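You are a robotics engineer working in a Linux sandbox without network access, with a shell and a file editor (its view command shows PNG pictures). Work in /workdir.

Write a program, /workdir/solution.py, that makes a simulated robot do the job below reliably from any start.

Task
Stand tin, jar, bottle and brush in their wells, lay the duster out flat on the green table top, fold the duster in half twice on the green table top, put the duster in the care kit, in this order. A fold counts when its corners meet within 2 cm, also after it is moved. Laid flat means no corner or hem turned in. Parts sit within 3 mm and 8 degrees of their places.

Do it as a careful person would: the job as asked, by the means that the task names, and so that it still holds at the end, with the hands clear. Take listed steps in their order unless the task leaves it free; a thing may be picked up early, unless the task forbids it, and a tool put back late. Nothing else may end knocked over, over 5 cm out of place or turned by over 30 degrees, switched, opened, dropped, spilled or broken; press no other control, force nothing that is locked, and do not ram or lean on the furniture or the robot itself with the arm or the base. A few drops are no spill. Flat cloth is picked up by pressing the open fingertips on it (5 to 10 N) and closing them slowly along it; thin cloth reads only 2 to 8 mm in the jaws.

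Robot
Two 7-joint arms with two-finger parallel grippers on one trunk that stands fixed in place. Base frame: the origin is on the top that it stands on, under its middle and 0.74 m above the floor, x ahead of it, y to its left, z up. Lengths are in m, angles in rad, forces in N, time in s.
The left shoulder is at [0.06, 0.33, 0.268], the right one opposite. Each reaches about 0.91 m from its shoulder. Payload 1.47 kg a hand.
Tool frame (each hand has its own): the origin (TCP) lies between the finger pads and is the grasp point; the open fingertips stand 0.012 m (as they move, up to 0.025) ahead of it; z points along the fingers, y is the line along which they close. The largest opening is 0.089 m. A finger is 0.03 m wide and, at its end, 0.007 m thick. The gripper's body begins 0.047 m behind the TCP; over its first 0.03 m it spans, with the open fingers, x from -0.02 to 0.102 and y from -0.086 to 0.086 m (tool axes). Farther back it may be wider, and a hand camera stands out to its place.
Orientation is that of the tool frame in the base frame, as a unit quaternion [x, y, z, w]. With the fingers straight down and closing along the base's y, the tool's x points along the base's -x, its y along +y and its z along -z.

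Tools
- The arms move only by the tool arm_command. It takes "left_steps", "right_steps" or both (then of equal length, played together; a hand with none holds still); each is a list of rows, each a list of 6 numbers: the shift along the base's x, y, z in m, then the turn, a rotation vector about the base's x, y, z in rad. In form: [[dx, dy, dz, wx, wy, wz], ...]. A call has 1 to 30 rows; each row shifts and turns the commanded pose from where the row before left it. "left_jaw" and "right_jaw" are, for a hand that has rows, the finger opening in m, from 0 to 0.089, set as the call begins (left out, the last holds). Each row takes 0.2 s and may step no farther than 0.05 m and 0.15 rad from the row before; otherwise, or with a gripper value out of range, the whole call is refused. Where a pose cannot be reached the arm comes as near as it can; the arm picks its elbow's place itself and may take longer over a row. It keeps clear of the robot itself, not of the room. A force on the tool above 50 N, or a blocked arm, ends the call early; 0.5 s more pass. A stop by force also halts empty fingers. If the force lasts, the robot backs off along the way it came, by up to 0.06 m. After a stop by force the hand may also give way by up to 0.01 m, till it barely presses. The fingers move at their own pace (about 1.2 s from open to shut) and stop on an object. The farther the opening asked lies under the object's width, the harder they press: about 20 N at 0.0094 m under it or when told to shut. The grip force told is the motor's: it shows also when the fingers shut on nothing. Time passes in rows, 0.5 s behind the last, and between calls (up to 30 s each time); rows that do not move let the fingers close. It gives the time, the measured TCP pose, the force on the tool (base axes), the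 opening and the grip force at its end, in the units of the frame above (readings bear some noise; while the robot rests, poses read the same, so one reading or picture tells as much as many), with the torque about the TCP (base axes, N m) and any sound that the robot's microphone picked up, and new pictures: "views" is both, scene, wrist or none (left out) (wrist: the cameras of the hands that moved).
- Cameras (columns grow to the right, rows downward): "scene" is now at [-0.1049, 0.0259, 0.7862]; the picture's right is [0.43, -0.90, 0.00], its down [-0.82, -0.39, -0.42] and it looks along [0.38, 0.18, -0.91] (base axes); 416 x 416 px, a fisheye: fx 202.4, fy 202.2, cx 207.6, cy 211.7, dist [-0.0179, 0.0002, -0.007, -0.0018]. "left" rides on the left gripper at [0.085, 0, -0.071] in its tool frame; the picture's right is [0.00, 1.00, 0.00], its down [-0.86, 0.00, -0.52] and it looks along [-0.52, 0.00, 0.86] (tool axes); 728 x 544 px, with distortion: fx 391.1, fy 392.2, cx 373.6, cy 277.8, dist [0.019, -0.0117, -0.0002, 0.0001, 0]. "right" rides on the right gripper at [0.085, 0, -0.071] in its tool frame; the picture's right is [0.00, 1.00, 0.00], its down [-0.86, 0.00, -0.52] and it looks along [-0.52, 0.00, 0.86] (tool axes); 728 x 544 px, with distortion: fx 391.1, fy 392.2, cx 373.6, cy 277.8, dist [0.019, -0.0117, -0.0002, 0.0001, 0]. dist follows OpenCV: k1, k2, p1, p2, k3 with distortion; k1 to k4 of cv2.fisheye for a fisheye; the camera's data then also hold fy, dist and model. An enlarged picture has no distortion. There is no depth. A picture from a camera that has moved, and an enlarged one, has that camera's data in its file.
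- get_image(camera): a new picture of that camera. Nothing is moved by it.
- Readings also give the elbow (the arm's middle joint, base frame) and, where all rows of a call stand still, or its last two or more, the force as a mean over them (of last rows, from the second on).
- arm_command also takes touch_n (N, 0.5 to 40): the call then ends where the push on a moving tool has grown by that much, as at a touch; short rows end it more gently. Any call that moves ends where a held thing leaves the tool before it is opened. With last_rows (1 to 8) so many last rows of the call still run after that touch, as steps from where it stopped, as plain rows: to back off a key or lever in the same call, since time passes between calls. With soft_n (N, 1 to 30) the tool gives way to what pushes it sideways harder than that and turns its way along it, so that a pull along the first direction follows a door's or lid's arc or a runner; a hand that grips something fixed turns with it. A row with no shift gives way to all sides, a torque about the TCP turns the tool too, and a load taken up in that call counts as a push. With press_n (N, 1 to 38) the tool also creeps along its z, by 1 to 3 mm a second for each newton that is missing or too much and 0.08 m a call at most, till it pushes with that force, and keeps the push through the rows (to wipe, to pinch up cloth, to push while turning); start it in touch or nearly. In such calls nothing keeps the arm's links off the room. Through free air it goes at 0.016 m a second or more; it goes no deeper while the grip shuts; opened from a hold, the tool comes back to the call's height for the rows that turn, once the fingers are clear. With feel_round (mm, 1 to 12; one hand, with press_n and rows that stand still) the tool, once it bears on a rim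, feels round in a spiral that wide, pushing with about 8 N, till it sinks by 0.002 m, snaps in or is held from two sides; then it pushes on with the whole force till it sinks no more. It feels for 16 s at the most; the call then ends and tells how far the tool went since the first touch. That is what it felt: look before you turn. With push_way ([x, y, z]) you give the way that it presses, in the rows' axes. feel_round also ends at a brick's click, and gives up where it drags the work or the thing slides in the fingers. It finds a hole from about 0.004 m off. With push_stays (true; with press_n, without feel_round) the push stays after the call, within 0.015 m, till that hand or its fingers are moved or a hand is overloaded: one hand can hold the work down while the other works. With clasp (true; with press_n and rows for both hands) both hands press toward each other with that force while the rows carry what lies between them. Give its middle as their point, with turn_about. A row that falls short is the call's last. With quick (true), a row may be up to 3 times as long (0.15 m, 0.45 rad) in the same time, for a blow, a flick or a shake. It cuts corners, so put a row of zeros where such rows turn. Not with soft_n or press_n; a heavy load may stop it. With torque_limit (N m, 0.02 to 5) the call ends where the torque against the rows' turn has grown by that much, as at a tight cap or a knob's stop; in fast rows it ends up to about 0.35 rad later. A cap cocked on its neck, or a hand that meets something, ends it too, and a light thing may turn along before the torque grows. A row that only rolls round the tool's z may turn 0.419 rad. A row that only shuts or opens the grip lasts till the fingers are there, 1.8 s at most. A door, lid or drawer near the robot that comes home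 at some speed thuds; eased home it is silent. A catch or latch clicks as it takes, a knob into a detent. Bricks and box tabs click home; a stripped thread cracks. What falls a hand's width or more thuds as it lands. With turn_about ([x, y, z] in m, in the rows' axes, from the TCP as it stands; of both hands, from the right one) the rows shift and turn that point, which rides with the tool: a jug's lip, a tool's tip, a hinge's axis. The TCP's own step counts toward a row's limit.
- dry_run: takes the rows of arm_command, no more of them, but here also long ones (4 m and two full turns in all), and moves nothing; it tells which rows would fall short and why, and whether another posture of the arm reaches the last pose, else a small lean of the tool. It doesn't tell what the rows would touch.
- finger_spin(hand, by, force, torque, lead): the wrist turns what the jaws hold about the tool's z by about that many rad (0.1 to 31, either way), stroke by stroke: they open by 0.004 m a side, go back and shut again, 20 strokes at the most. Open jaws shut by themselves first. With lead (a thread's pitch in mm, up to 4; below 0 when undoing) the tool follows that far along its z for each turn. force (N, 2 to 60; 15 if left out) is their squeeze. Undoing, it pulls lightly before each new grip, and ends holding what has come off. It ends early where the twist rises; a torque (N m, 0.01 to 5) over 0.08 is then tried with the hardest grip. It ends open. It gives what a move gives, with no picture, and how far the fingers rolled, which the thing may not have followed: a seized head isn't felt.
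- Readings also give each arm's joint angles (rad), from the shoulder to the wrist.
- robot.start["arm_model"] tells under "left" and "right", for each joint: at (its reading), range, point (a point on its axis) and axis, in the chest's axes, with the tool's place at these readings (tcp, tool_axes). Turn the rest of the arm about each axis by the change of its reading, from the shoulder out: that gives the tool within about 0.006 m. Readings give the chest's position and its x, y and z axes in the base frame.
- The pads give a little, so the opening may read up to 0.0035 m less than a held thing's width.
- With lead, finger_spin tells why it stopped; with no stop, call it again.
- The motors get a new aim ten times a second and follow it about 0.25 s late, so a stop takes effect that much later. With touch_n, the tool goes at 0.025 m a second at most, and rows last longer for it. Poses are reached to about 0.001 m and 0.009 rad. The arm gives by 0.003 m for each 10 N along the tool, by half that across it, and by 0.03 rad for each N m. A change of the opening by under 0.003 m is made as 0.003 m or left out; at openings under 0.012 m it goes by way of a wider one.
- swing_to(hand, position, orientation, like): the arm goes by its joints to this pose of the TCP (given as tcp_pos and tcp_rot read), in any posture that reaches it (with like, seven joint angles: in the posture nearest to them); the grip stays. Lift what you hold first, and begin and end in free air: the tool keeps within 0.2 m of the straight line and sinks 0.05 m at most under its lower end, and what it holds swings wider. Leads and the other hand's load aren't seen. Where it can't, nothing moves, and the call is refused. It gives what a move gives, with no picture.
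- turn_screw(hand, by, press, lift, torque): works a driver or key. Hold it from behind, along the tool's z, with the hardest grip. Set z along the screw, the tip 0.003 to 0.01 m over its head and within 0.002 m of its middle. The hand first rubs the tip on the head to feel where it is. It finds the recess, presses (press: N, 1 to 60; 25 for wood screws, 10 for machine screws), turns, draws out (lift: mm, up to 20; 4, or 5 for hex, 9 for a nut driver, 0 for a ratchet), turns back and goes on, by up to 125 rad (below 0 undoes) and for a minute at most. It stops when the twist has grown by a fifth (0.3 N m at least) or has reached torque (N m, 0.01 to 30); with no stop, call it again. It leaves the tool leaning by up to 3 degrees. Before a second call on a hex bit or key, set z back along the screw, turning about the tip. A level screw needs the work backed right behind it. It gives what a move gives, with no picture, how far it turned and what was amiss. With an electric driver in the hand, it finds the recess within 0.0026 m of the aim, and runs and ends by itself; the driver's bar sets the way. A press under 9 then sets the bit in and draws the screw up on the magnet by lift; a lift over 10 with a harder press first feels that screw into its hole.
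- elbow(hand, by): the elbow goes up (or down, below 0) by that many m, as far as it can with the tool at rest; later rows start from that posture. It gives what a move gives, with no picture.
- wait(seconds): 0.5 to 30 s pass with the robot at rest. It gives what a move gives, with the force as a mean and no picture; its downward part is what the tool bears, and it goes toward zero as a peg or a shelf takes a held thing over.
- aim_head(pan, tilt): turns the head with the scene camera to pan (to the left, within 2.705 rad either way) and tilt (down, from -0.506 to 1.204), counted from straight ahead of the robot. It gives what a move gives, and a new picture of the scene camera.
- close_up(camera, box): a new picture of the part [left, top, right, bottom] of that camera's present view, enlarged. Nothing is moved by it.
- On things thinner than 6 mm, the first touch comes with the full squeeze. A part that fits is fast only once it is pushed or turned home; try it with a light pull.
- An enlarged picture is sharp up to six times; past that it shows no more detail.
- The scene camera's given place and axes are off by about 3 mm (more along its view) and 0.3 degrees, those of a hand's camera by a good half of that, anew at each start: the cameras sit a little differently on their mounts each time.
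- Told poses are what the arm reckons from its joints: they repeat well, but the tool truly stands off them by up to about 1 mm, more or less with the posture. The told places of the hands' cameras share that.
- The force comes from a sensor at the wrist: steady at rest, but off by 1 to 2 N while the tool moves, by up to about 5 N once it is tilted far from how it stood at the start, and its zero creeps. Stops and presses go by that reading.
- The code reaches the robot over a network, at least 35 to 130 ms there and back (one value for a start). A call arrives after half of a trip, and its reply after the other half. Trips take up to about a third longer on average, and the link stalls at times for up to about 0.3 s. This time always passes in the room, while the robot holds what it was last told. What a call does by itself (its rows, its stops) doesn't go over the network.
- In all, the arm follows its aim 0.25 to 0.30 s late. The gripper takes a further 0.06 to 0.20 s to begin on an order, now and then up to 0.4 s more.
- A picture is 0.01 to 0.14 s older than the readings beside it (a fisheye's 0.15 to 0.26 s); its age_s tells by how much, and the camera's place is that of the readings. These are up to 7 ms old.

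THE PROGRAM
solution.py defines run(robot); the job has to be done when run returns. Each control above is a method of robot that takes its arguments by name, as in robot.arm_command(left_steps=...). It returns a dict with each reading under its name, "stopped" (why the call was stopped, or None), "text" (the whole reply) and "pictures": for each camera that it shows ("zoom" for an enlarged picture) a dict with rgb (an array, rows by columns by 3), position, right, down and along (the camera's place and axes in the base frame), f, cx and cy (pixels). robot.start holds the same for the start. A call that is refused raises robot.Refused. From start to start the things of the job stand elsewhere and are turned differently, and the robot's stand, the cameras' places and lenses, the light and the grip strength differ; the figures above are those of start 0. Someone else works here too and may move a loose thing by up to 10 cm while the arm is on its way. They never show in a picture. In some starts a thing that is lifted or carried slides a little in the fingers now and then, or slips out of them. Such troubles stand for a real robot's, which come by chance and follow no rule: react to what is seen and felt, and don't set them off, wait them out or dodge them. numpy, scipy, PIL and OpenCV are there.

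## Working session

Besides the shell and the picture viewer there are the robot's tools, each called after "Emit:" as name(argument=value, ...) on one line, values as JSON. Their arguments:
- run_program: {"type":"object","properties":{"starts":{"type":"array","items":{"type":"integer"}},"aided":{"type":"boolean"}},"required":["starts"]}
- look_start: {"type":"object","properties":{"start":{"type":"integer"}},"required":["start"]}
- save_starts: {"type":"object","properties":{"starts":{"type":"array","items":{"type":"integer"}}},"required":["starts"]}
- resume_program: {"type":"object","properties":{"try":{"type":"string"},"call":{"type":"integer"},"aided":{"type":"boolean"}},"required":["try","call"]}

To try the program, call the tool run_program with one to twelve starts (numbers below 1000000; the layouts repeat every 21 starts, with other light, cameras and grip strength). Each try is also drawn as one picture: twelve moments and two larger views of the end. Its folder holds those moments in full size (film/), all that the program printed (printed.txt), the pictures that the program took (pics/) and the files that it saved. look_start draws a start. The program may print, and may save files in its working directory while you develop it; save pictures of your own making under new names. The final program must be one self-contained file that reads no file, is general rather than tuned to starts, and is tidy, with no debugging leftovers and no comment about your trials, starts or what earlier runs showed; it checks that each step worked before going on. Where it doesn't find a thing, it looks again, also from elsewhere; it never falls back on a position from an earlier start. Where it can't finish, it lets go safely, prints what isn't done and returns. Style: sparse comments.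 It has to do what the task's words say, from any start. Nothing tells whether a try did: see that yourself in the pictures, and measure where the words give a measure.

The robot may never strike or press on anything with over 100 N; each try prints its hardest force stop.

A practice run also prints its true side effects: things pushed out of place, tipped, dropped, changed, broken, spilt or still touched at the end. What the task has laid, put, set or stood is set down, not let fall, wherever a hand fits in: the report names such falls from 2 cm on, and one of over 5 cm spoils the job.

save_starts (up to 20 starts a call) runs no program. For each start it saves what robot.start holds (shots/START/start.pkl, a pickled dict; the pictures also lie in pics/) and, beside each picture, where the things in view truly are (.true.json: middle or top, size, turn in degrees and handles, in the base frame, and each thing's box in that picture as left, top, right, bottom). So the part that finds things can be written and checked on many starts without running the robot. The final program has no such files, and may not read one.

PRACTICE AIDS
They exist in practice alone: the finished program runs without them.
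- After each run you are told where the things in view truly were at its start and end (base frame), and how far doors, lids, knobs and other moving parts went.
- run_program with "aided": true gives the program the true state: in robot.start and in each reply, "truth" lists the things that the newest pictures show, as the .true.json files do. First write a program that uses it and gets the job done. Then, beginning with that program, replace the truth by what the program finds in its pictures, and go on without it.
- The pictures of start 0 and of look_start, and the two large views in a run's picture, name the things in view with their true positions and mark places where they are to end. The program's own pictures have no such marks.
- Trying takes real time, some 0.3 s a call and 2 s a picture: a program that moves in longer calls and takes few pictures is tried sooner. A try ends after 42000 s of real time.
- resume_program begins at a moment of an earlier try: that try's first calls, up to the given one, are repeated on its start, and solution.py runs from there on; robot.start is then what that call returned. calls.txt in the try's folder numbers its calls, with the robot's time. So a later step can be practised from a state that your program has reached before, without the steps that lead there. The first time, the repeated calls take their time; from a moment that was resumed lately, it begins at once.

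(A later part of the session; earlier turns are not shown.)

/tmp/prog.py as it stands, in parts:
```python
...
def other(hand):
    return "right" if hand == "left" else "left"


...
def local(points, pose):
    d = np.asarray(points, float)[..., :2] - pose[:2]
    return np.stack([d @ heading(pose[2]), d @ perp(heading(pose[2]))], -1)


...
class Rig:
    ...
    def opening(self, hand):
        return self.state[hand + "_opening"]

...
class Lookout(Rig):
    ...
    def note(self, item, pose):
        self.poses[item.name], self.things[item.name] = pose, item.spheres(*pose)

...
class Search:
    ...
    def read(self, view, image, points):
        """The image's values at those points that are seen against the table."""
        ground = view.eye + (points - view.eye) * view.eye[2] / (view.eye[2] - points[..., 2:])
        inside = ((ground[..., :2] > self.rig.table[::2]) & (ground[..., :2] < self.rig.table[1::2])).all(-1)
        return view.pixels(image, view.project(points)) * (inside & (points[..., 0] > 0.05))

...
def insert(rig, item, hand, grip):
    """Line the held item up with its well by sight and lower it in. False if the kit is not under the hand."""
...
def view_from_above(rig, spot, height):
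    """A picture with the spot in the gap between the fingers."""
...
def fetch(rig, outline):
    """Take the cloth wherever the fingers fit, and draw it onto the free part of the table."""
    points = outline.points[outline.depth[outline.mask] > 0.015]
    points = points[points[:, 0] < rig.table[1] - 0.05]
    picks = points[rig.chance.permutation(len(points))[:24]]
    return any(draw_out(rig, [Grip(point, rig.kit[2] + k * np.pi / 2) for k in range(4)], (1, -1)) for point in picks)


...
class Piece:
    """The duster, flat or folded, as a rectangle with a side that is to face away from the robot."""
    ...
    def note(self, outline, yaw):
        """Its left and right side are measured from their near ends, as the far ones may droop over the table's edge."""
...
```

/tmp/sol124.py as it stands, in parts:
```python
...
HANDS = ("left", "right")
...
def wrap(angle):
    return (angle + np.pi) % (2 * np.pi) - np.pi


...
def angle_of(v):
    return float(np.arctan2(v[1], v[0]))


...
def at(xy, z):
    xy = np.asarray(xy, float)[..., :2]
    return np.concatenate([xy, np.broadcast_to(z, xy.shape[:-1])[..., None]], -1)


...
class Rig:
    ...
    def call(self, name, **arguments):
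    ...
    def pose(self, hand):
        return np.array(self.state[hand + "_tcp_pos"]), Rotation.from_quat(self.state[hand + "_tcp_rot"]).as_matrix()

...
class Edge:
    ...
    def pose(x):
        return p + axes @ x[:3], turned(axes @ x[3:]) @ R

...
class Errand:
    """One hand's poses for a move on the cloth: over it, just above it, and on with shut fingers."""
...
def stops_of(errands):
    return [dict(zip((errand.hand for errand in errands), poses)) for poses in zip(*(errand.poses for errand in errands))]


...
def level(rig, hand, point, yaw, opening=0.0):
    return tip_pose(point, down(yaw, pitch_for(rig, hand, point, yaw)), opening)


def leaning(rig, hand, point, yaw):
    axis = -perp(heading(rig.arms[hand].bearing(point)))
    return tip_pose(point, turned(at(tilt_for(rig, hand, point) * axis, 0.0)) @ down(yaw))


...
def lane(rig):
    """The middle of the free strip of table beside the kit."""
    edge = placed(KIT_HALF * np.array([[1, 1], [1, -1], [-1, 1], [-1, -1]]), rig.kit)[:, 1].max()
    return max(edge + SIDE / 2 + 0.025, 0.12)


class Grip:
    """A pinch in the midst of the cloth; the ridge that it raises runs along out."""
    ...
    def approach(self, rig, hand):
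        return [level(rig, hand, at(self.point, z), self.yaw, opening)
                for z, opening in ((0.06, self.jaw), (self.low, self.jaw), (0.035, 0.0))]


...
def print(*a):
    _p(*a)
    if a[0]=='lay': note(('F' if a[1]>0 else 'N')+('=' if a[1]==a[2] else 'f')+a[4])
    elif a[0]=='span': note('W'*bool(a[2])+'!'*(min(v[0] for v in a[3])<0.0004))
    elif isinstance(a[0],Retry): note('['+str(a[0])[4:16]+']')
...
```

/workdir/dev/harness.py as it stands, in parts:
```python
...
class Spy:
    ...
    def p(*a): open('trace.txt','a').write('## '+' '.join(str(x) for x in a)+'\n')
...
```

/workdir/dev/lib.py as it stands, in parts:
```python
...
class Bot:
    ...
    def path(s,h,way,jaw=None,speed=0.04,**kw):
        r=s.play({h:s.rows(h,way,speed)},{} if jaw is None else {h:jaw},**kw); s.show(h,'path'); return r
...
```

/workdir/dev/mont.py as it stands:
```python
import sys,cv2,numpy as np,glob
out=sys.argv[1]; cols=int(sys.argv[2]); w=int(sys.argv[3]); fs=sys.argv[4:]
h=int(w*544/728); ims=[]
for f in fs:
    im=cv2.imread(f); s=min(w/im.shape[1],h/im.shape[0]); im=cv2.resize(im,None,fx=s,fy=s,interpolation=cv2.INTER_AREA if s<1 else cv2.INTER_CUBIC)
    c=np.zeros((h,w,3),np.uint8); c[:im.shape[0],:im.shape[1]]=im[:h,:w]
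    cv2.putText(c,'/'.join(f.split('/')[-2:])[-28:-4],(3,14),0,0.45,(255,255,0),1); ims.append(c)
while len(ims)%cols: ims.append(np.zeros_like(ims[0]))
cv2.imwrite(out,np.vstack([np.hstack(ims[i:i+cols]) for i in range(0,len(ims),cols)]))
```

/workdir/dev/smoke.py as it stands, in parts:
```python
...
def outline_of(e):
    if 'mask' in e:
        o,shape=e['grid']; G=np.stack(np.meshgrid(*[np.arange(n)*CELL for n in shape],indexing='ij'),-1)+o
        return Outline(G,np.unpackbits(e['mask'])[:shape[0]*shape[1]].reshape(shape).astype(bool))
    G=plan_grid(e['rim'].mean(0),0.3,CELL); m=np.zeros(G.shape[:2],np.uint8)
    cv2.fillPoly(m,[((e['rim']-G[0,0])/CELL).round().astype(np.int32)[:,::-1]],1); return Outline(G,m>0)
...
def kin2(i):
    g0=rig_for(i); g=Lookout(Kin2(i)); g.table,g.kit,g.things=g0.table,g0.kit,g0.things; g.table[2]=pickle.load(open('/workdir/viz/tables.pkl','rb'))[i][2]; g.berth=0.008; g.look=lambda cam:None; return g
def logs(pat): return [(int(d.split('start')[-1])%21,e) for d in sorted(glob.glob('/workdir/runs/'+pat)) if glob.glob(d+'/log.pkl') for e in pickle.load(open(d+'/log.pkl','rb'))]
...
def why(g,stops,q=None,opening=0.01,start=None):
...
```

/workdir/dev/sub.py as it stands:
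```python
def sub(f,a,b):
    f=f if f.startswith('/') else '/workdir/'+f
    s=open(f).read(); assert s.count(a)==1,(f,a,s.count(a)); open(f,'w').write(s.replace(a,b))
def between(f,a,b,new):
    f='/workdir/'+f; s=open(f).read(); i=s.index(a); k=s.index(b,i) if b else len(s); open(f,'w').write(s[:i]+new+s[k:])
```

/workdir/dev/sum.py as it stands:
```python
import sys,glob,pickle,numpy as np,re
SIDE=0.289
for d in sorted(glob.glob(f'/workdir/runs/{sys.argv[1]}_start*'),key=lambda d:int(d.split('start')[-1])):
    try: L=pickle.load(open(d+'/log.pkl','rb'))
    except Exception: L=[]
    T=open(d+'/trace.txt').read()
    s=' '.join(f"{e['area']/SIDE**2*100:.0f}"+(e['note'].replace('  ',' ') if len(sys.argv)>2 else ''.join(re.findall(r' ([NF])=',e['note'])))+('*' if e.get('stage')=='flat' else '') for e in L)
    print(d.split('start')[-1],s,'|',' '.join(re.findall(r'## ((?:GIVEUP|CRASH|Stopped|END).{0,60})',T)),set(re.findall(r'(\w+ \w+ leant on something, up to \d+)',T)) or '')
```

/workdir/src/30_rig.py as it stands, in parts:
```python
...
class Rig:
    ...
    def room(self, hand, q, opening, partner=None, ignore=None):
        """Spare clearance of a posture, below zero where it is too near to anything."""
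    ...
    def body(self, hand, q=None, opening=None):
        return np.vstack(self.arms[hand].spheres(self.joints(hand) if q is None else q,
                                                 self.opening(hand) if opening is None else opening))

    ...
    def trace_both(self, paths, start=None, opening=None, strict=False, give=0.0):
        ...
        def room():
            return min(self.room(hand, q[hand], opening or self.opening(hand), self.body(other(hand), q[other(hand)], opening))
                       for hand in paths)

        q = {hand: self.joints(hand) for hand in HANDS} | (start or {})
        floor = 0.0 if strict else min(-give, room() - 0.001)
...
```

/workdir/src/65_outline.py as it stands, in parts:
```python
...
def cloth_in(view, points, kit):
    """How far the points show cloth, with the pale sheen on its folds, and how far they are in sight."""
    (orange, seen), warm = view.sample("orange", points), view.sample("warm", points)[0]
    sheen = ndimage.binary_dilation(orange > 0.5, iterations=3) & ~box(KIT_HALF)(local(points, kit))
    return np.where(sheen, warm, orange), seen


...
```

```bash
cd /workdir && sed -n 2030,2104p runs/124_start156/trace.txt | cut -c1-260
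```

```text
## flatten n= 903 4246
[904 t=1752.6 4247s] arm_command {'left_jaw': 0.089} L n=4 p=[0.4017, -0.1737, 0.3606] F=[1.3, 1.3, -0.2] o=0.0888/0.0
      ql [-1.117, -0.703, 1.721, 1.377, 0.426, 1.306, 0.721]
[905 t=None 4248s] get_image {'camera': 'left'}
      cloth [[0.526, -0.256, 0.011], [0.527, -0.256, 0.006], [0.536, -0.25, 0.006], [0.515, -0.253, 0.018]] open 0.23 top 0.039 {}
## look n=905 area 0.208 sides [131 121 136 124] 0.23 
## fetch n= 905
[906 t=1758.2 4254s] arm_command {} L n=11 p=[0.359, 0.2408, 0.3297] F=[1.6, 0.4, -0.5] o=0.0888/0.0
      ql [-0.209, -0.955, 0.386, 2.536, 0.307, 1.175, 0.01]
[907 t=1761.6 4256s] arm_command {'right_jaw': 0.06} R n=12 p=[0.501, -0.2293, 0.1701] F=[-0.5, 0.4, 0.4] o=0.06/0.1
      qr [-1.258, 0.435, 1.587, 2.178, -0.511, 1.033, -0.866]
[908 t=1763.2 4257s] arm_command {'right_jaw': 0.06} R n=3 p=[0.5004, -0.2288, 0.0805] F=[-0.7, 0.4, 0.5] o=0.06/0.1
      qr [-0.97, 0.51, 1.229, 2.255, -0.674, 0.829, -0.766]
[909 t=1765.6 4261s] arm_command {'touch_n': 6} R n=5 p=[0.5011, -0.229, 0.0363] F=[-0.6, 0.7, 0.6] o=0.06/0.0
      qr [-0.841, 0.585, 1.066, 2.257, -0.791, 0.747, -0.693]
[910 t=1767.2 4271s] arm_command {'press_n': 9.0, 'push_way': [0, 0, -1]} R n=5 p=[0.5022, -0.2287, 0.0279] F=[-2.9, -0.9, 11.6] o=0.0612/2.8
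      qr [-0.813, 0.606, 1.033, 2.246, -0.81, 0.744, -0.682]
[911 t=1768.9 4284s] arm_command {'press_n': 9.0, 'push_way': [0, 0, -1]} R n=5 p=[0.5021, -0.2288, 0.028] F=[-2.0, 0.0, 9.6] o=0.0607/3.2
      qr [-0.813, 0.606, 1.033, 2.248, -0.81, 0.74, -0.682]
[912 t=1772.2 4308s] arm_command {'right_jaw': 0.005, 'press_n': 9.0, 'push_way': [0, 0, -1]} R n=5 p=[0.5034, -0.2287, 0.0328] F=[-1.1, -0.3, 11.0] o=0.012/16.0
      qr [-0.829, 0.593, 1.049, 2.253, -0.801, 0.733, -0.696]
[913 t=1773.7 4320s] arm_command {'right_jaw': 0.0, 'press_n': 9.0, 'push_way': [0, 0, -1]} R n=4 p=[0.503, -0.2286, 0.0329] F=[-0.2, 0.1, 8.7] o=0.0113/27.7
      qr [-0.833, 0.588, 1.049, 2.26, -0.806, 0.724, -0.691]
## pinched n= 913 [0.0113]
[914 t=1775.1 4331s] arm_command {} R n=4 p=[0.501, -0.2287, 0.0336] F=[-1.6, 0.2, 3.5] o=0.0108/27.9
      qr [-0.834, 0.585, 1.052, 2.26, -0.794, 0.731, -0.7]
## the arms cannot make that move
[915 t=1776.0 4338s] arm_command {} R n=1 p=[0.501, -0.2287, 0.0336] F=[-1.6, 0.5, 3.3] o=0.0108/27.9
      qr [-0.834, 0.585, 1.052, 2.262, -0.794, 0.731, -0.7]
[916 t=1777.3 4347s] arm_command {'right_jaw': 0.04} R n=1 p=[0.5007, -0.2298, 0.0324] F=[-0.4, 0.4, 0.9] o=0.0401/0.1
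      qr [-0.834, 0.586, 1.049, 2.262, -0.796, 0.728, -0.7]
[917 t=1779.0 4353s] arm_command {} R n=5 p=[0.5007, -0.2297, 0.1238] F=[-0.5, 0.5, 0.4] o=0.0401/0.1
      qr [-1.114, 0.429, 1.395, 2.238, -0.546, 0.897, -0.859]
[918 t=1782.3 4355s] arm_command {} R n=13 p=[0.3301, -0.3851, 0.3296] F=[-0.5, 0.4, 0.2] o=0.0401/0.1
      qr [-2.59, 1.19, 2.695, 2.578, -0.522, 1.375, 0.328]
[919 t=1786.0 4357s] arm_command {'left_jaw': 0.089} L n=11 p=[0.4356, -0.1784, 0.3608] F=[1.4, 0.4, -0.4] o=0.0888/0.0
      ql [-1.299, -0.689, 1.876, 1.264, 0.375, 1.307, 0.728]
[920 t=None 4358s] get_image {'camera': 'left'}
      cloth [[0.513, -0.255, 0.007], [0.525, -0.253, 0.006], [0.531, -0.254, 0.006], [0.505, -0.251, 0.014]] open 0.21 top 0.038 {}
## look n=920 area 0.101 sides [128  66 139  62] 0.21 
## fetch n= 920
[921 t=1792.4 4365s] arm_command {} L n=11 p=[0.3595, 0.2392, 0.3305] F=[1.4, 1.1, -0.5] o=0.0888/0.1
      ql [-0.171, -0.937, 0.363, 2.531, 0.278, 1.169, 0.035]
[922 t=1795.7 4367s] arm_command {'right_jaw': 0.06} R n=12 p=[0.4689, -0.182, 0.1697] F=[-0.3, 0.7, 0.2] o=0.06/0.0
      qr [-1.312, 0.311, 1.724, 2.25, -0.374, 0.979, -0.841]
[923 t=1797.1 4369s] arm_command {'right_jaw': 0.06} R n=3 p=[0.4678, -0.1819, 0.0801] F=[-1.0, 0.5, 0.1] o=0.06/0.2
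      qr [-0.855, 0.363, 1.206, 2.339, -0.515, 0.738, -0.749]
[924 t=1799.5 4376s] arm_command {'touch_n': 6} R n=5 p=[0.4678, -0.1812, 0.0356] F=[-0.4, 0.4, 0.4] o=0.06/0.0
      qr [-0.688, 0.464, 1.009, 2.342, -0.674, 0.653, -0.641]
[925 t=1801.2 4385s] arm_command {'press_n': 9.0, 'push_way': [0, 0, -1]} R n=5 p=[0.4691, -0.1819, 0.0279] F=[-0.9, -0.4, 6.8] o=0.0607/1.9
      qr [-0.66, 0.48, 0.974, 2.34, -0.705, 0.635, -0.618]
[926 t=1802.9 4397s] arm_command {'press_n': 9.0, 'push_way': [0, 0, -1]} R n=5 p=[0.4694, -0.1818, 0.0277] F=[-1.1, -1.0, 9.3] o=0.0612/2.3
      qr [-0.658, 0.482, 0.972, 2.339, -0.705, 0.635, -0.618]
[927 t=1805.9 4425s] arm_command {'right_jaw': 0.005, 'press_n': 9.0, 'push_way': [0, 0, -1]} R n=5 p=[0.4708, -0.1809, 0.0329] F=[0.4, 0.8, 8.5] o=0.0125/18.3
      qr [-0.665, 0.469, 0.986, 2.337, -0.695, 0.642, -0.63]
[928 t=1807.4 4437s] arm_command {'right_jaw': 0.0, 'press_n': 9.0, 'push_way': [0, 0, -1]} R n=4 p=[0.4708, -0.181, 0.033] F=[0.2, 1.1, 8.2] o=0.0125/18.5
      qr [-0.665, 0.469, 0.984, 2.337, -0.693, 0.642, -0.63]
## pinched n= 928 [0.0125]
[929 t=1808.9 4448s] arm_command {} R n=4 p=[0.4687, -0.1806, 0.0352] F=[-2.2, 0.6, 7.1] o=0.0079/28.0
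      qr [-0.675, 0.461, 0.998, 2.34, -0.674, 0.651, -0.646]
## the arms cannot make that move
[930 t=1809.8 4452s] arm_command {} R n=1 p=[0.4687, -0.1806, 0.0352] F=[-1.9, 0.5, 7.7] o=0.0079/28.4
      qr [-0.674, 0.461, 0.998, 2.34, -0.675, 0.651, -0.644]
[931 t=1811.9 4462s] arm_command {'right_jaw': 0.04} R n=1 p=[0.4686, -0.1803, 0.0362] F=[-0.4, 0.4, 0.4] o=0.0401/0.1
      qr [-0.675, 0.459, 1.002, 2.337, -0.668, 0.656, -0.646]
[932 t=1813.7 4466s] arm_command {} R n=5 p=[0.4683, -0.1821, 0.1211] F=[-0.6, 0.4, 0.0] o=0.0401/0.0
      qr [-1.047, 0.244, 1.417, 2.32, -0.342, 0.813, -0.876]
[933 t=1817.1 4468s] arm_command {} R n=13 p=[0.3293, -0.3845, 0.3297] F=[-0.7, 0.7, 0.1] o=0.0401/0.1
      qr [-2.583, 1.204, 2.698, 2.583, -0.531, 1.375, 0.332]
[934 t=1820.8 4470s] arm_command {'left_jaw': 0.089} L n=11 p=[0.4084, -0.1795, 0.3598] F=[0.6, 1.3, -0.2] o=0.0888/0.1
      ql [-1.187, -0.653, 1.84, 1.34, 0.335, 1.29, 0.778]
[935 t=None 4471s] get_image {'camera': 'left'}
      cloth [[0.515, -0.257, 0.008], [0.518, -0.251, 0.006], [0.529, -0.254, 0.008], [0.507, -0.254, 0.018]] open 0.2 top 0.045 {}
## look n=935 area 0.176 sides [122 124 117 109] 0.2 
## fetch n= 935
```

```bash
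cd /workdir && cat > /tmp/t6.py <<'EOF'
exec(open('/workdir/dev/smoke.py').read().split("if __name__")[0])
def press(*a,**k): pass
_cp=can_play
def can_play(g,*s):
    ok=_cp(g,*s)
    if not ok: print('WHY',why(g,s,opening=g.opening(list(s[0])[0])))
    return ok
for pat,n0 in (('124_start156',905),('124_start161',645),('124_start165',0)):
  L=[(i,e) for i,e in logs(pat) if e['n']>=n0 and e['rim'][:,1].mean()<-0.1][:3]
  for i,e in L:
    g=kin2(i); g.edges=[0.5985]; g.kit=e['kit']; g.table=e['table']; o=outline_of(e); t=time.time()
    view_from_above(g,o.centre,0.46)
    try: print(pat,e['n'],fetch(g,o),round(time.time()-t))
    except Retry as x: print(pat,e['n'],x)
EOF
python /tmp/t6.py
```

```text
124_start156 905 True 3
124_start156 920 True 3
124_start156 935 True 3
124_start161 645 True 3
124_start161 662 True 3
124_start161 679 True 3
124_start165 722 True 3
124_start165 724 True 3
```

```bash
cd /workdir && cat > /tmp/t7.py <<'EOF'
exec(open('/workdir/dev/smoke.py').read().split("if __name__")[0])
i,e=[(i,e) for i,e in logs('124_start156') if e['n']==905][0]
g=kin2(i); g.edges=[0.5985]; g.kit=e['kit']; g.table=e['table']
g.robot.q={'right':np.array([-0.834, 0.585, 1.052, 2.26, -0.794, 0.731, -0.7]),'left':np.array([-0.209, -0.955, 0.386, 2.536, 0.307, 1.175, 0.01])}
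g.robot.o['right']=0.0108
g.call('arm_command'); g.aims={h:g.pose(h) for h in HANDS}
print(g.pose('right'))
far, near = g.table[1] - 0.1, g.table[1] - 0.33
for k in range(4):
  hold=Grip(np.array([0.501,-0.229]),g.kit[2]+k*np.pi/2); hand='right'; rig=g
  for way in (1,-1):
        start, end = (near - 0.03, far) if way > 0 else (far, near)
        yaw = hold.yaw + wrap(angle_of([way, 0]) - angle_of(hold.out))
        poses = hold.approach(rig, hand) + [leaning(rig, hand, at(hold.point, hold.clear), hold.yaw)]
        poses += [leaning(rig, hand, np.array([start, lane(rig), z]), yaw) for z in (0.42, 0.35)]
        poses += [level(rig, hand, np.array([end + t * way, lane(rig), z]), yaw) for t, z in ((0.012, 0.03), (0, 0.008), (0.03, 0.008), (0.03, 0.09))]
        es=[Errand(rig, hand, poses, hold.jaw)]
        print(k,way,round(wrap(hold.yaw),2),len(es[0].postures),can_play(g,*stops_of(es)[3:-2]),why(g,stops_of(es)[3:-2]))
EOF
python /tmp/t7.py; grep -n "def can_play" -A3 /tmp/sol124.py;  grep -n "def draw_out" -A22 /tmp/sol124.py
```

```text
(array([ 0.5016, -0.2292,  0.034 ]), array([[ 0.0876,  0.9962,  0.0022],
       [ 0.9961, -0.0876,  0.0041],
       [ 0.0043,  0.0018, -1.    ]]))
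0 1 1.48 3 False (-0.009, 'tool_arm', 'right', 21, (0.238, 0.115, 0.445), '')
0 -1 1.48 3 False (0.005, 'arm_tool', 'right', 30, (0.384, 0.118, 0.231), '')
1 1 3.05 3 False (-0.009, 'tool_arm', 'right', 45, (0.238, 0.115, 0.445), '')
1 -1 3.05 2 False (0.005, 'arm_tool', 'right', 37, (0.384, 0.118, 0.231), '')
2 1 -1.66 3 False (-0.185, 'slack', 'right', 60, (0.508, 0.12, 0.056), [0.1, 1.1, 1.1, 1.5, -1.2, 1.1, -4.9])
2 -1 -1.66 0 False (-0.083, 'slack', 'right', 33, (0.501, -0.229, 0.384), [-1.1, 0.7, 2.0, 1.6, -0.7, 1.8, -3.8])
3 1 -0.09 3 False (-0.009, 'tool_arm', 'right', 32, (0.238, 0.115, 0.445), '')
3 -1 -0.09 0 False (-0.213, 'slack', 'right', 59, (0.262, 0.12, 0.036), [0.6, 0.5, 0.7, 2.2, -1.0, 0.7, 5.1])
1722:def can_play(rig, *stops):
1723-    return rig.trace_both(together({hand: rig.aims[hand] for hand in stops[0]}, *stops), give=0.01) is not None
1724-
1725-
2012:def draw_out(rig, holds, ways):
2013-    """Hang the cloth from one of these holds and draw it onto the table. False if no hand can get at any."""
2014-    far, near = rig.table[1] - 0.1, rig.table[1] - 0.33
2015-    for way, hand, hold in itertools.product(ways, HANDS[::-1], holds):
2016-        start, end = (near - 0.03, far) if way > 0 else (far, near)
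2017-        yaw = hold.yaw + wrap(angle_of([way, 0]) - angle_of(hold.out))
2018-        poses = hold.approach(rig, hand) + [leaning(rig, hand, at(hold.point, hold.clear), hold.yaw)]
2019-        poses += [leaning(rig, hand, np.array([start, lane(rig), z]), yaw) for z in (0.42, 0.35)]
2020-        poses += [level(rig, hand, np.array([end + t * way, lane(rig), z]), yaw)
2021-                  for t, z in ((0.012, 0.03), (0, 0.008), (0.03, 0.008), (0.03, 0.09))]
2022-        errands = [Errand(rig, hand, poses, hold.jaw)]
2023-        if get_ready(rig, errands):
2024-            take_up(rig, errands, hold.force)
2025-            convey(rig, *stops_of(errands)[3:-2])
2026-            unpinch(rig, {hand: np.array([way, 0.0])}, hold.jaw, 6)
2027-            rig.cloth = np.array([[(far + near) / 2, lane(rig)]])
2028-            return True
2029-    return False
2030-
2031-
2032-def fetch(rig, outline):
2033-    """Take the cloth wherever the fingers fit, and draw it onto the free part of the table."""
2034-    points = outline.points[outline.depth[outline.mask] > 0.015]
```

```bash
cd /workdir && cat > /tmp/e.py <<'EOF'
import sys; sys.path.insert(0,'/workdir/dev')
from sub import *
sub('src/30_rig.py','''            return min(self.room(hand, q[hand], opening or self.opening(hand), self.body(other(hand), q[other(hand)], opening))
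                       for hand in paths)

        q = ''','''            return min(self.room(hand, q[hand], jaws[hand], self.body(other(hand), q[other(hand)], jaws[other(hand)])) for hand in paths)

        jaws = {hand: opening if opening and hand in paths else self.opening(hand) for hand in HANDS}
        q = ''')
EOF
python /tmp/e.py; python /tmp/t6.py; grep -c "cannot make that move" runs/124_*/trace.txt;  grep -h "^## the\|^## no\|^## an" runs/124_*/trace.txt | sort | uniq -c | sort -rn
```

```text
124_start156 905 True 3
124_start156 920 True 3
124_start156 935 True 3
124_start161 645 True 3
124_start161 662 True 3
124_start161 679 True 3
124_start165 722 True 3
124_start165 724 True 3
runs/124_start148/trace.txt:1
runs/124_start149/trace.txt:0
runs/124_start152/trace.txt:1
runs/124_start153/trace.txt:0
runs/124_start154/trace.txt:0
runs/124_start156/trace.txt:7
runs/124_start161/trace.txt:16
runs/124_start162/trace.txt:0
runs/124_start163/trace.txt:1
runs/124_start165/trace.txt:0
runs/124_start166/trace.txt:0
runs/124_start167/trace.txt:0
     26 ## the arms cannot make that move
     11 ## the duster's corners do not meet
      7 ## the tin is not where it was
      3 ## the duster does not lie folded in the tray
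      3 ## the brush is not between the fingers
      2 ## the tin slipped from the fingers
      2 ## the tin is not between the fingers
      2 ## the jar is not between the fingers
      1 ## the duster slipped from the fingers
      1 ## the bottle slipped from the fingers
```

```bash
cd /workdir && grep -h -A1 "^## CHECK" runs/124_*/trace.txt runs/11[0-9]_*/trace.txt runs/12[0-3]_*/trace.txt | grep -v "^--" | paste - - | cut -c1-200; grep -n "CHECK tray" runs/124_*/trace.txt; python dev/mont.py viz/m.png 3 600 $(for r in 156:903 161:643 165:722; do ls runs/124_start${r%:*}/rec/${r#*:}_*.png; done)
```

```text
## CHECK strip n= 511 excess [ 8. 19.] fill 1.04 False 2551	## strip- 03:38/42[1,-38,-18] 12:20/20[-13,-15,0] top 0.019
## CHECK strip n= 339 excess [ 5. 11.] fill 1.04 True 1631	## strip+ 03:21/22[4,-21,-4] 12:14/14[-7,-12,0] top 0.013
## CHECK packet n= 387 excess [ 9. 10.] fill 1.08 True 1886	## packet+ 20/21 [[-1,1,11],[3,-6,1],[-10,6,1],[9,0,8]] top 0.028
## CHECK tray n= 446 excess [-5.  7.] fill 0.88 True 2253	## tray+ 19/19 [[-2,-3,16],[4,6,6],[-6,-10,6],[2,5,13]] top 0.043
## CHECK strip n= 490 excess [ 6. 17.] fill 1.05 False 2985	## strip- 03:2/2[-1,2,0] 12:14/20[-13,-5,-14] top 0.017
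## CHECK strip n= 1051 excess [ 6. 21.] fill 1.03 False 4980	## strip- 01:15/15[0,-15,-2] 23:20/27[20,-1,18] top 0.027
## CHECK strip n= 546 excess [ 4. 15.] fill 1.05 False 3520	## strip- 03:4/13[3,3,12] 12:19/20[16,10,6] top 0.016
## CHECK strip n= 825 excess [ 5. 12.] fill 1.04 True 4584	## strip+ 01:22/23[-20,-10,-6] 23:7/7[6,4,1] top 0.019
## CHECK packet n= 877 excess [ 6. 15.] fill 1.09 False 4774	## packet- 29/32 [[4,-12,22],[7,18,10],[-7,-1,10],[-5,-6,11]] top 0.022
## CHECK strip n= 619 excess [ 5. 15.] fill 1.06 False 2566	## strip- 03:24/27[-21,-12,-11] 12:15/19[-14,6,-11] top 0.021
## CHECK strip n= 823 excess [ 4. 12.] fill 1.03 True 3789	## strip+ 01:6/11[4,-5,9] 23:17/19[-17,0,9] top 0.016
## CHECK packet n= 859 excess [ 3. 13.] fill 1.07 True 3986	## packet+ 25/26 [[-1,0,5],[-6,-4,1],[4,-10,1],[2,15,7]] top 0.026
## CHECK tray n= 903 excess [-76.   5.] fill 0.4 False 4246	## tray- 21/24 [[0,-2,11],[1,-2,6],[10,4,6],[-11,1,18]] top 0.039
## CHECK strip n= 541 excess [ 4. 10.] fill 1.03 True 2328	## strip+ 01:2/3[2,-1,2] 23:6/9[-5,-4,-7] top 0.017
## CHECK packet n= 585 excess [ 6. 11.] fill 1.09 True 2551	## packet+ 26/29 [[2,-10,5],[15,2,13],[-7,2,2],[-11,7,2]] top 0.018
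## CHECK tray n= 643 excess [10. 13.] fill 0.95 True 2924	## tray+ 32/32 [[5,7,11],[-4,19,14],[0,-13,14],[0,-13,17]] top 0.048
## CHECK strip n= 477 excess [14. 11.] fill 1.08 True 2255	## strip+ 03:3/3[3,0,0] 12:23/25[18,-15,10] top 0.018
## CHECK packet n= 519 excess [14. 17.] fill 1.15 False 2461	## packet- 29/29 [[6,-1,9],[-5,11,2],[-15,-6,1],[14,-5,5]] top 0.026
## CHECK strip n= 910 excess [ 9. 15.] fill 1.07 False 4422	## strip- 01:17/20[-10,14,-10] 23:11/12[9,7,4] top 0.017
## CHECK strip n= 597 excess [ 4. 10.] fill 1.02 True 3503	## strip+ 03:16/16[1,16,-2] 12:11/11[-11,1,-3] top 0.015
## CHECK packet n= 637 excess [ 7. 10.] fill 1.06 True 3708	## packet+ 15/20 [[-8,-3,6],[7,0,19],[-1,5,12],[3,-2,7]] top 0.023
## CHECK tray n= 677 excess [ 0. 15.] fill 1.01 True 4025	## tray+ 18/20 [[5,-9,10],[2,9,19],[-9,-2,19],[2,2,11]] top 0.034
## CHECK strip n= 646 excess [3. 6.] fill 1.0 True 3836	## strip+ 01:16/16[-14,-7,5] 23:5/6[-5,-1,-3] top 0.031
## CHECK packet n= 684 excess [3. 9.] fill 1.04 True 4027	## packet+ 16/16 [[3,-5,12],[-4,9,8],[-2,0,16],[3,-4,14]] top 0.025
## CHECK tray n= 722 excess [ 4. 21.] fill 0.89 False 4285	## tray- 12/12 [[3,-2,20],[-5,-5,18],[4,3,21],[0,4,20]] top 0.042
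## CHECK strip n= 296 excess [ 6. 15.] fill 1.05 False 1315	## strip- 03:4/4[2,3,0] 12:9/11[8,4,7] top 0.013
## CHECK strip n= 672 excess [ 5. 16.] fill 1.06 False 3848	## strip- 03:15/15[-4,14,0] 12:23/29[-22,-5,-18] top 0.019
## CHECK strip n= 865 excess [ 0. 14.] fill 1.01 True 4778	## strip+ 03:30/31[-28,-11,-8] 12:5/6[-5,-2,3] top 0.025
## CHECK packet n= 919 excess [ 6. 16.] fill 1.12 False 4973	## packet- 31/38 [[0,-13,25],[2,-12,16],[-5,8,1],[4,18,3]] top 0.025
runs/124_start149/trace.txt:1019:## CHECK tray n= 446 excess [-5.  7.] fill 0.88 True 2253
runs/124_start156/trace.txt:2027:## CHECK tray n= 903 excess [-76.   5.] fill 0.4 False 4246
runs/124_start161/trace.txt:1457:## CHECK tray n= 643 excess [10. 13.] fill 0.95 True 2924
runs/124_start163/trace.txt:1651:## CHECK tray n= 677 excess [ 0. 15.] fill 1.01 True 4025
runs/124_start165/trace.txt:1742:## CHECK tray n= 722 excess [ 4. 21.] fill 0.89 False 4285
```

View /workdir/viz/m.png

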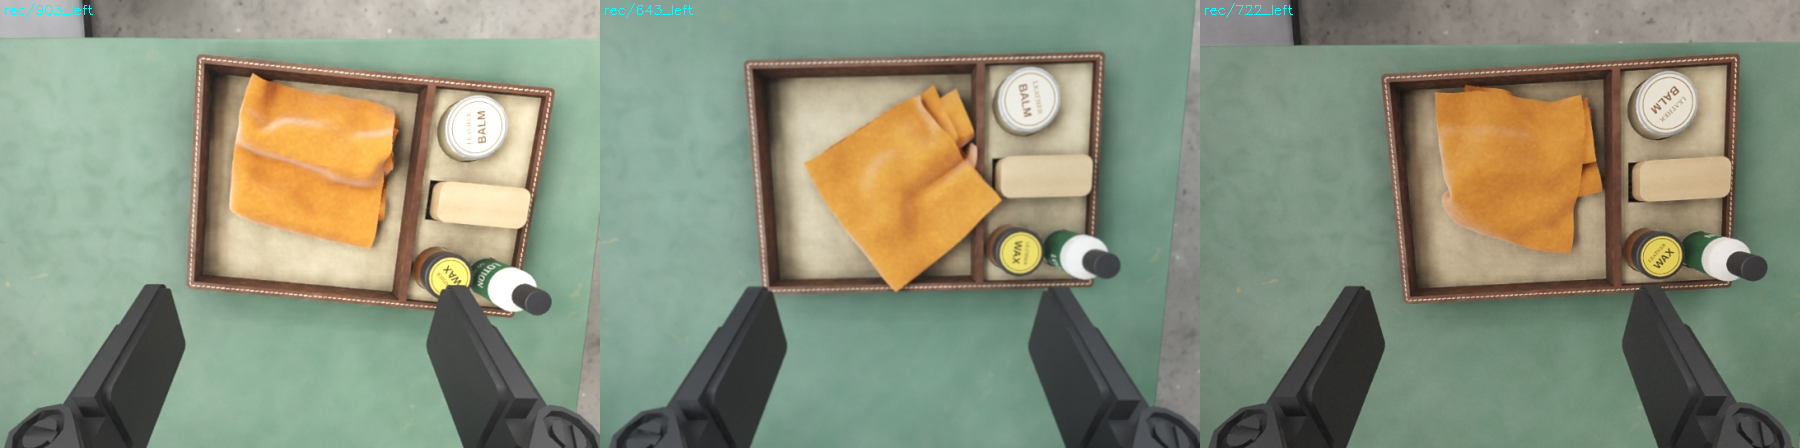

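```bash
cd /workdir && cat > /tmp/e.py <<'EOF'
import sys; sys.path.insert(0,'/workdir/dev')
from sub import *
sub('src/65_outline.py','''    sheen = ndimage.binary_dilation(orange > 0.5, iterations=3) & ~box(KIT_HALF)(local(points, kit))
    return np.where(sheen, warm, orange), seen''','''    beside, between = ndimage.binary_dilation(orange > 0.5, iterations=3), ndimage.binary_closing(orange > 0.5, iterations=4)
    return np.where(np.where(box(KIT_HALF)(local(points, kit)), between, beside), warm, orange), seen''')
EOF
python /tmp/e.py; grep -n "warm" src/40_view.py; python dev/sum.py 124 | cut -c1-900; cp dev/c1.py solution.py
```

```text
21:    "warm": ((0.08, 1.20), (-2.50, 0.00), (30, 330)),
148 20 27 40 30 38F 44N 64F 90 94 86 86F 91 101* 100 95 52 52F 47F 48F 33F 27 29F 46N 23 21 34F 42 28 36 | Stopped: time. Not done: the duster laid flat, folded twice and put END 5077 
149 21 29N 46F 81 85N 101* 96 52 51 50 27 27 27 22 | END 2261 
152 18 23 26 24 41F 41N 45F 50N 54F 88 99 99* 99 52 52F 49F 51F 44F 32 32F 33N 38 40F 34 28 32 | Stopped: time. Not done: the duster laid flat, folded twice and put END 5156 
153 16 26 35N 57F 38F 39N 46 33N 42F 62N 95 99 98 100 100 89N 92 94 99 102 102 98N 95 94 100 102 102 96N 87 86N 91 100 101* 100 98 95 52 | Stopped: time. Not done: the duster laid flat, folded twice and put END 4984 
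154 28N 35F 43F 32N 65N 42F 40N 54F 85N 90 100 99* 100 94 51 51F 50N 64F 94 98 99* 94 93 51 50 50 27 | Stopped: time. Not done: the duster laid flat, folded twice and put END 4777 {'left wrist leant on something, up to 23', 'left wrist leant on something, up to 17', 'left wrist leant on something, up to 19', 'left wrist leant on something, up to 27', 'left wrist leant on something, up to 9', 'left wrist leant on something, up to 7', 'right wrist leant on something, up to 19', 'left wrist leant on something, up to 16', 'left wrist leant on something, up to 22'}
156 17 27 32F 54N 60F 78 75N 95 98* 97 92 52 51F 49N 53F 56N 101 101 102* 99 53 52 27 27 10 21 10 18 19 18 20 17 18 | Stopped: time. Not done: the duster laid flat, folded twice and put END 5067 
161 21 40N 52F 57F 46N 86 89 94 86N 101* 98 95 52 48 27 27 27 25 24 23 20 18 20 18 19 19 20 21 20 21 20 17 18 21 20 20 | Stopped: time. Not done: the duster laid flat, folded twice and put END 5127 
162 20 28F 50N 79 70N 44F 79 90N 89 97* 98 91 52 51 28 28 46N 57F 90 98 83N 82 72N 54F 84 88N 94 98* 96 91 52 | Stopped: time. Not done: the duster laid flat, folded twice and put END 4425 {'upper arm leant on something, up to 17', 'right forearm leant on something, up to 46', 'upper arm leant on something, up to 22', 'upper arm leant on something, up to 13', 'right forearm leant on something, up to 31'}
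163 23 30N 31N 59F 81 72F 62N 31F 26 30N 43F 50N 94 89 101* 98 96 52 51 27 27 26 | END 4032 
165 19 25 34F 34N 32N 33F 39 28F 33N 54F 55N 79 77N 91 97 100* 101 97 49 48 26 25 22 22 18 32N 54F 51 | Stopped: time. Not done: the duster laid flat, folded twice and put END 5090 
166 21 20 26 28 27 33 42F 44 34F 49 28F 29 27 24 25 33 45F 48F 57 40 35F 45F 51 34 34 | Stopped: time. Not done: the duster laid flat, folded twice and put END 5043 
167 27 33F 35N 98 99* 100 95 52 52F 51N 43F 41F 27 30N 44F 66N 96 90 98* 95 92 52 52F 47N 65F 89 97 101* 99 96 51 49 51 28 | Stopped: time. Not done: the duster laid flat, folded twice and put END 4976 
```

Emit:
resume_program(try="124_start167", call=253, aided=true)

```text
start 167: the program ran to its end; ended at 517 s after 58 calls; force stops 0; side effects: none; picture: runs/136_start167/film.png
truly, at the start (base frame, m): care kit middle [0.439, -0.25, 0.015], turned 90.0 degrees; horsehair brush middle [0.227, -0.175, 0.018], turned 78.0 degrees; balm tin middle [0.085, -0.199, 0.014], turned 5.0 degrees; wax jar middle [0.181, -0.094, 0.021], turned -176.0 degrees; duster middle [0.387, 0.139, 0.017], its own corners [[0.413, 0.011, 0.009], [0.415, 0.134, 0.001], [0.278, 0.179, 0.001], [0.46, 0.147, 0.001]], 25% lying open; green table top top [0.25, 0.012, 0.0], turned 0.0 degrees; care kit top [0.439, -0.2, 0.005], turned 90.0 degrees
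truly, at the end (base frame, m): care kit middle [0.439, -0.25, 0.015], turned 90.0 degrees; horsehair brush middle [0.437, -0.348, 0.03], turned 180.0 degrees; balm tin middle [0.501, -0.337, 0.026], turned -8.0 degrees; wax jar middle [0.374, -0.327, 0.033], turned 121.0 degrees; lotion bottle middle [0.372, -0.373, 0.054], turned 162.0 degrees; duster middle [0.473, 0.094, 0.001], its own corners [[0.623, 0.237, -0.008], [0.611, -0.052, -0.007], [0.323, -0.049, 0.002], [0.33, 0.239, 0.001]], 97% lying open; green table top top [0.25, 0.012, 0.0], turned 0.0 degrees; care kit top [0.439, -0.2, 0.005], turned 90.0 degrees
```

```bash
cd /workdir && grep '^## ' runs/136_*/trace.txt | cut -c1-330; tail -60 runs/136_*/trace.txt | cut -c1-250 | head -40
```

```text
## look n=2 area 0.993 sides [284 286 279 292] 0.96 (array([ 5., -3.,  5.,  2.]), array([281., 285.]), array([291., 292.]))
## look n=4 area 0.995 sides [284 286 278 290] 0.96 (array([ 5., -3.,  6.,  3.]), array([283., 284.]), array([292., 291.]))
## side 0.28849999999898723 [np.float64(0.5975), np.float64(0.597)] [[281,276],[278,-14],[563,-19],[576,264]] [[577,263,1],[561,-20,1],[273,-16,2],[283,270,1]]
## look n=14 area 1.014 sides [285 287 286 288] 0.96 (array([ 5., -3.,  5.,  4.]), array([292., 285.]), array([294., 289.]))
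## look n=24 area 1.007 sides [286 285 284 288] 0.97 (array([ 5., -3.,  9.,  6.]), array([284., 286.]), array([292., 290.]))
## look n=36 area 1.007 sides [285 282 284 289] 0.97 (array([ 5., -3., 11.,  6.]), array([284., 287.]), array([292., 292.]))
## look n=46 area 1.003 sides [284 279 285 289] 0.97 (array([ 4., -3., 12.,  7.]), array([283., 286.]), array([292., 292.]))
## look n=58 area 1.003 sides [285 278 285 287] 0.97 (array([ 5., -2., 12.,  7.]), array([282., 285.]), array([290., 291.]))
## CRASH ist     return step(rig, piece, *arguments)   File "/workdir/runs/136_start167/prog.py", line 2374, in fold     work_from_edge(rig, piece, (side, side if first else side / 2), lanes, 0.06 if first else 0.1, functools.partial(fold_plans, rig, first))     ~~~~~~~~~~~~~~^^^^^^^^^^^^^^^^^^^^^^^^^^^^^^^^^^^^^^^^^^^^^^^^^^^^^
[31 t=478.1 57s] arm_command {'press_n': 5, 'push_way': [0, 0, -1]} L n=5 p=[0.5557, 0.0946, 0.0165] F=[-0.9, 0.2, 5.7] o=0.0805/1.8
      ql [-1.873, -0.873, 2.19, 1.855, 0.906, 0.916, -0.148]
[32 t=479.7 61s] arm_command {'press_n': 5, 'push_way': [0, 0, -1]} L n=5 p=[0.5556, 0.0946, 0.0165] F=[-0.9, 0.2, 5.7] o=0.0805/1.7
      ql [-1.873, -0.873, 2.189, 1.855, 0.906, 0.916, -0.148]
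[33 t=480.9 64s] arm_command {'press_n': 5, 'push_way': [0, 0, -1]} L n=3 p=[0.5562, 0.0945, 0.0165] F=[-0.4, -0.1, 5.8] o=0.0805/2.0
      ql [-1.873, -0.878, 2.187, 1.85, 0.906, 0.923, -0.131]
[34 t=482.2 66s] arm_command {} L n=4 p=[0.5549, 0.0959, 0.0739] F=[-0.3, -0.1, 0.3] o=0.0795/0.0
      ql [-1.803, -0.787, 2.077, 1.857, 0.819, 1.012, -0.086]
[35 t=484.4 67s] arm_command {'left_jaw': 0.089} L n=8 p=[0.4231, 0.0947, 0.2983] F=[-0.4, 0.1, 0.4] o=0.0887/0.2
      ql [-0.552, -0.845, 0.976, 2.325, 0.625, 1.004, 0.127]
[36 t=None 68s] get_image {'camera': 'left'}
      cloth [[0.623, 0.237, -0.007], [0.611, -0.052, -0.005], [0.322, -0.049, 0.002], [0.33, 0.239, 0.001]] open 0.97 top 0.007 {}
## look n=36 area 1.007 sides [285 282 284 289] 0.97 (array([ 5., -3., 11.,  6.]), array([284., 287.]), array([292., 292.]))
[37 t=486.6 69s] arm_command {'left_jaw': 0.08} L n=5 p=[0.5564, 0.0949, 0.17] F=[-0.1, -0.3, 0.1] o=0.0795/0.0
      ql [-1.765, -0.627, 1.988, 1.766, 0.621, 1.176, 0.016]
[38 t=487.9 70s] arm_command {'left_jaw': 0.08} L n=3 p=[0.5564, 0.0953, 0.0754] F=[-0.4, -0.3, 0.3] o=0.0795/0.1
      ql [-1.831, -0.761, 2.114, 1.848, 0.777, 1.0, -0.073]
[39 t=490.2 71s] arm_command {'touch_n': 6} L n=5 p=[0.555, 0.095, 0.032] F=[-0.2, 0.0, 0.7] o=0.0795/0.1
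      ql [-1.881, -0.819, 2.199, 1.862, 0.836, 0.918, -0.105]
[40 t=491.8 73s] arm_command {'press_n': 5, 'push_way': [0, 0, -1]} L n=5 p=[0.5554, 0.0943, 0.0219] F=[-0.1, -0.1, 0.3] o=0.0795/0.0
      ql [-1.89, -0.838, 2.217, 1.859, 0.853, 0.904, -0.113]
[41 t=493.4 75s] arm_command {'press_n': 5, 'push_way': [0, 0, -1]} L n=5 p=[0.5557, 0.0944, 0.0169] F=[-0.8, 0.2, 4.5] o=0.08/1.0
      ql [-1.897, -0.846, 2.225, 1.857, 0.866, 0.895, -0.12]
[42 t=495.0 79s] arm_command {'press_n': 5, 'push_way': [0, 0, -1]} L n=5 p=[0.5558, 0.0943, 0.0168] F=[-0.7, 0.1, 6.0] o=0.0805/1.8
      ql [-1.897, -0.848, 2.225, 1.857, 0.866, 0.895, -0.12]
[43 t=496.1 81s] arm_command {'press_n': 5, 'push_way': [0, 0, -1]} L n=3 p=[0.5564, 0.095, 0.0166] F=[-1.0, -0.6, 4.5] o=0.08/1.1
      ql [-1.897, -0.848, 2.222, 1.857, 0.869, 0.895, -0.11]
[44 t=497.5 83s] arm_command {} L n=4 p=[0.5555, 0.0953, 0.0745] F=[0.0, -0.2, 0.2] o=0.0795/0.0
      ql [-1.826, -0.757, 2.112, 1.859, 0.782, 0.99, -0.065]
[45 t=499.7 84s] arm_command {'left_jaw': 0.089} L n=8 p=[0.4228, 0.0954, 0.2965] F=[-0.3, -0.1, 0.6] o=0.0887/0.1
      ql [-0.52, -0.81, 0.962, 2.334, 0.59, 0.983, 0.154]
[46 t=None 84s] get_image {'camera': 'left'}
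      cloth [[0.623, 0.237, -0.007], [0.611, -0.052, -0.007], [0.323, -0.049, 0.002], [0.33, 0.239, 0.001]] open 0.97 top 0.007 {}
## look n=46 area 1.003 sides [284 279 285 289] 0.97 (array([ 4., -3., 12.,  7.]), array([283., 286.]), array([292., 292.]))
[47 t=501.5 86s] arm_command {'left_jaw': 0.08} L n=3 p=[0.5022, 0.095, 0.2201] F=[-0.5, -0.6, 0.8] o=0.0795/0.0
      ql [-1.159, -0.403, 1.548, 2.073, 0.421, 0.965, 0.183]
[48 t=502.5 86s] arm_command {} L n=2 p=[0.5565, 0.0964, 0.1691] F=[0.1, -0.4, 0.4] o=0.0795/0.0
      ql [-1.796, -0.588, 2.039, 1.773, 0.574, 1.15, 0.035]
[49 t=503.9 87s] arm_command {'left_jaw': 0.08} L n=3 p=[0.5564, 0.0964, 0.0745] F=[-0.3, -0.3, 0.3] o=0.0795/0.0
      ql [-1.862, -0.73, 2.157, 1.855, 0.735, 0.974, -0.059]
```

```bash
cd /workdir && grep -A1 "get_image" runs/136_*/trace.txt | grep cloth | cut -c1-130;  grep -B2 -A1 "press_n.*n=[34] " runs/136_*/trace.txt | cut -c1-200; python - <<'EOF'
exec(open('/workdir/dev/smoke.py').read().split("if __name__")[0])
L=[e for i,e in logs('136_*')]
g=kin2(20); p=Piece(g,outline_of(L[1]),0.0)
for e in L[1:]:
    p.note(outline_of(e),0.0); ends=p.middles+p.ways*0.2885/2; print(e['n'],ends.round(4).tolist(),round(wrap(angle_of(ends[0] - ends[1]) - np.pi / 2),3),p.lengths.ravel())
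EOF
```

```text
      cloth [[0.577, 0.263, 0.001], [0.561, -0.02, 0.001], [0.273, -0.016, 0.002], [0.283, 0.27, 0.001]] open 0.96 top 0.013 {}
      cloth [[0.577, 0.263, 0.001], [0.561, -0.02, 0.001], [0.273, -0.016, 0.002], [0.283, 0.27, 0.001]] open 0.96 top 0.013 {}
      cloth [[0.62, 0.236, -0.004], [0.604, -0.051, 0.001], [0.314, -0.044, 0.002], [0.326, 0.244, 0.001]] open 0.96 top 0.007 {}
      cloth [[0.622, 0.236, -0.006], [0.61, -0.052, -0.004], [0.321, -0.048, 0.002], [0.329, 0.24, 0.001]] open 0.97 top 0.007 {}
      cloth [[0.623, 0.237, -0.007], [0.611, -0.052, -0.005], [0.322, -0.049, 0.002], [0.33, 0.239, 0.001]] open 0.97 top 0.007 {}
      cloth [[0.623, 0.237, -0.007], [0.611, -0.052, -0.007], [0.323, -0.049, 0.002], [0.33, 0.239, 0.001]] open 0.97 top 0.007 {}
      cloth [[0.623, 0.237, -0.008], [0.611, -0.052, -0.007], [0.323, -0.049, 0.002], [0.33, 0.239, 0.001]] open 0.97 top 0.007 {}
[20 t=462.7 41s] arm_command {'press_n': 5, 'push_way': [0, 0, -1]} L n=5 p=[0.5511, 0.097, 0.0167] F=[-1.0, 0.0, 5.9] o=0.0805/1.9
      ql [-1.892, -0.827, 2.232, 1.883, 0.857, 0.876, -0.147]
[21 t=463.9 44s] arm_command {'press_n': 5, 'push_way': [0, 0, -1]} L n=3 p=[0.5554, 0.0949, 0.0169] F=[-1.1, 0.3, 4.2] o=0.0805/1.9
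      ql [-1.902, -0.845, 2.229, 1.854, 0.859, 0.901, -0.101]
--
[32 t=479.7 61s] arm_command {'press_n': 5, 'push_way': [0, 0, -1]} L n=5 p=[0.5556, 0.0946, 0.0165] F=[-0.9, 0.2, 5.7] o=0.0805/1.7
      ql [-1.873, -0.873, 2.189, 1.855, 0.906, 0.916, -0.148]
[33 t=480.9 64s] arm_command {'press_n': 5, 'push_way': [0, 0, -1]} L n=3 p=[0.5562, 0.0945, 0.0165] F=[-0.4, -0.1, 5.8] o=0.0805/2.0
      ql [-1.873, -0.878, 2.187, 1.85, 0.906, 0.923, -0.131]
--
[42 t=495.0 79s] arm_command {'press_n': 5, 'push_way': [0, 0, -1]} L n=5 p=[0.5558, 0.0943, 0.0168] F=[-0.7, 0.1, 6.0] o=0.0805/1.8
      ql [-1.897, -0.848, 2.225, 1.857, 0.866, 0.895, -0.12]
[43 t=496.1 81s] arm_command {'press_n': 5, 'push_way': [0, 0, -1]} L n=3 p=[0.5564, 0.095, 0.0166] F=[-1.0, -0.6, 4.5] o=0.08/1.1
      ql [-1.897, -0.848, 2.222, 1.857, 0.869, 0.895, -0.11]
--
[53 t=511.0 96s] arm_command {'press_n': 5, 'push_way': [0, 0, -1]} L n=5 p=[0.557, 0.0959, 0.017] F=[-0.9, 0.1, 6.1] o=0.0805/1.7
      ql [-1.93, -0.82, 2.265, 1.859, 0.824, 0.873, -0.106]
[54 t=512.2 98s] arm_command {'press_n': 5, 'push_way': [0, 0, -1]} L n=3 p=[0.5561, 0.0952, 0.0168] F=[0.5, 0.4, 4.1] o=0.08/1.5
      ql [-1.922, -0.82, 2.26, 1.866, 0.829, 0.867, -0.087]
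4 [[0.5726, 0.2643], [0.5647, -0.0186]] -0.028 [0.2953 0.286 ]
14 [[0.6168, 0.2388], [0.6035, -0.0504]] -0.046 [0.2953 0.286 ]
24 [[0.6194, 0.2391], [0.6109, -0.0523]] -0.029 [0.2953 0.286 ]
36 [[0.6188, 0.239], [0.6119, -0.0514]] -0.024 [0.2953 0.286 ]
46 [[0.6208, 0.2399], [0.612, -0.0517]] -0.03 [0.2953 0.286 ]
58 [[0.6204, 0.2397], [0.6129, -0.0514]] -0.026 [0.2953 0.286 ]
```

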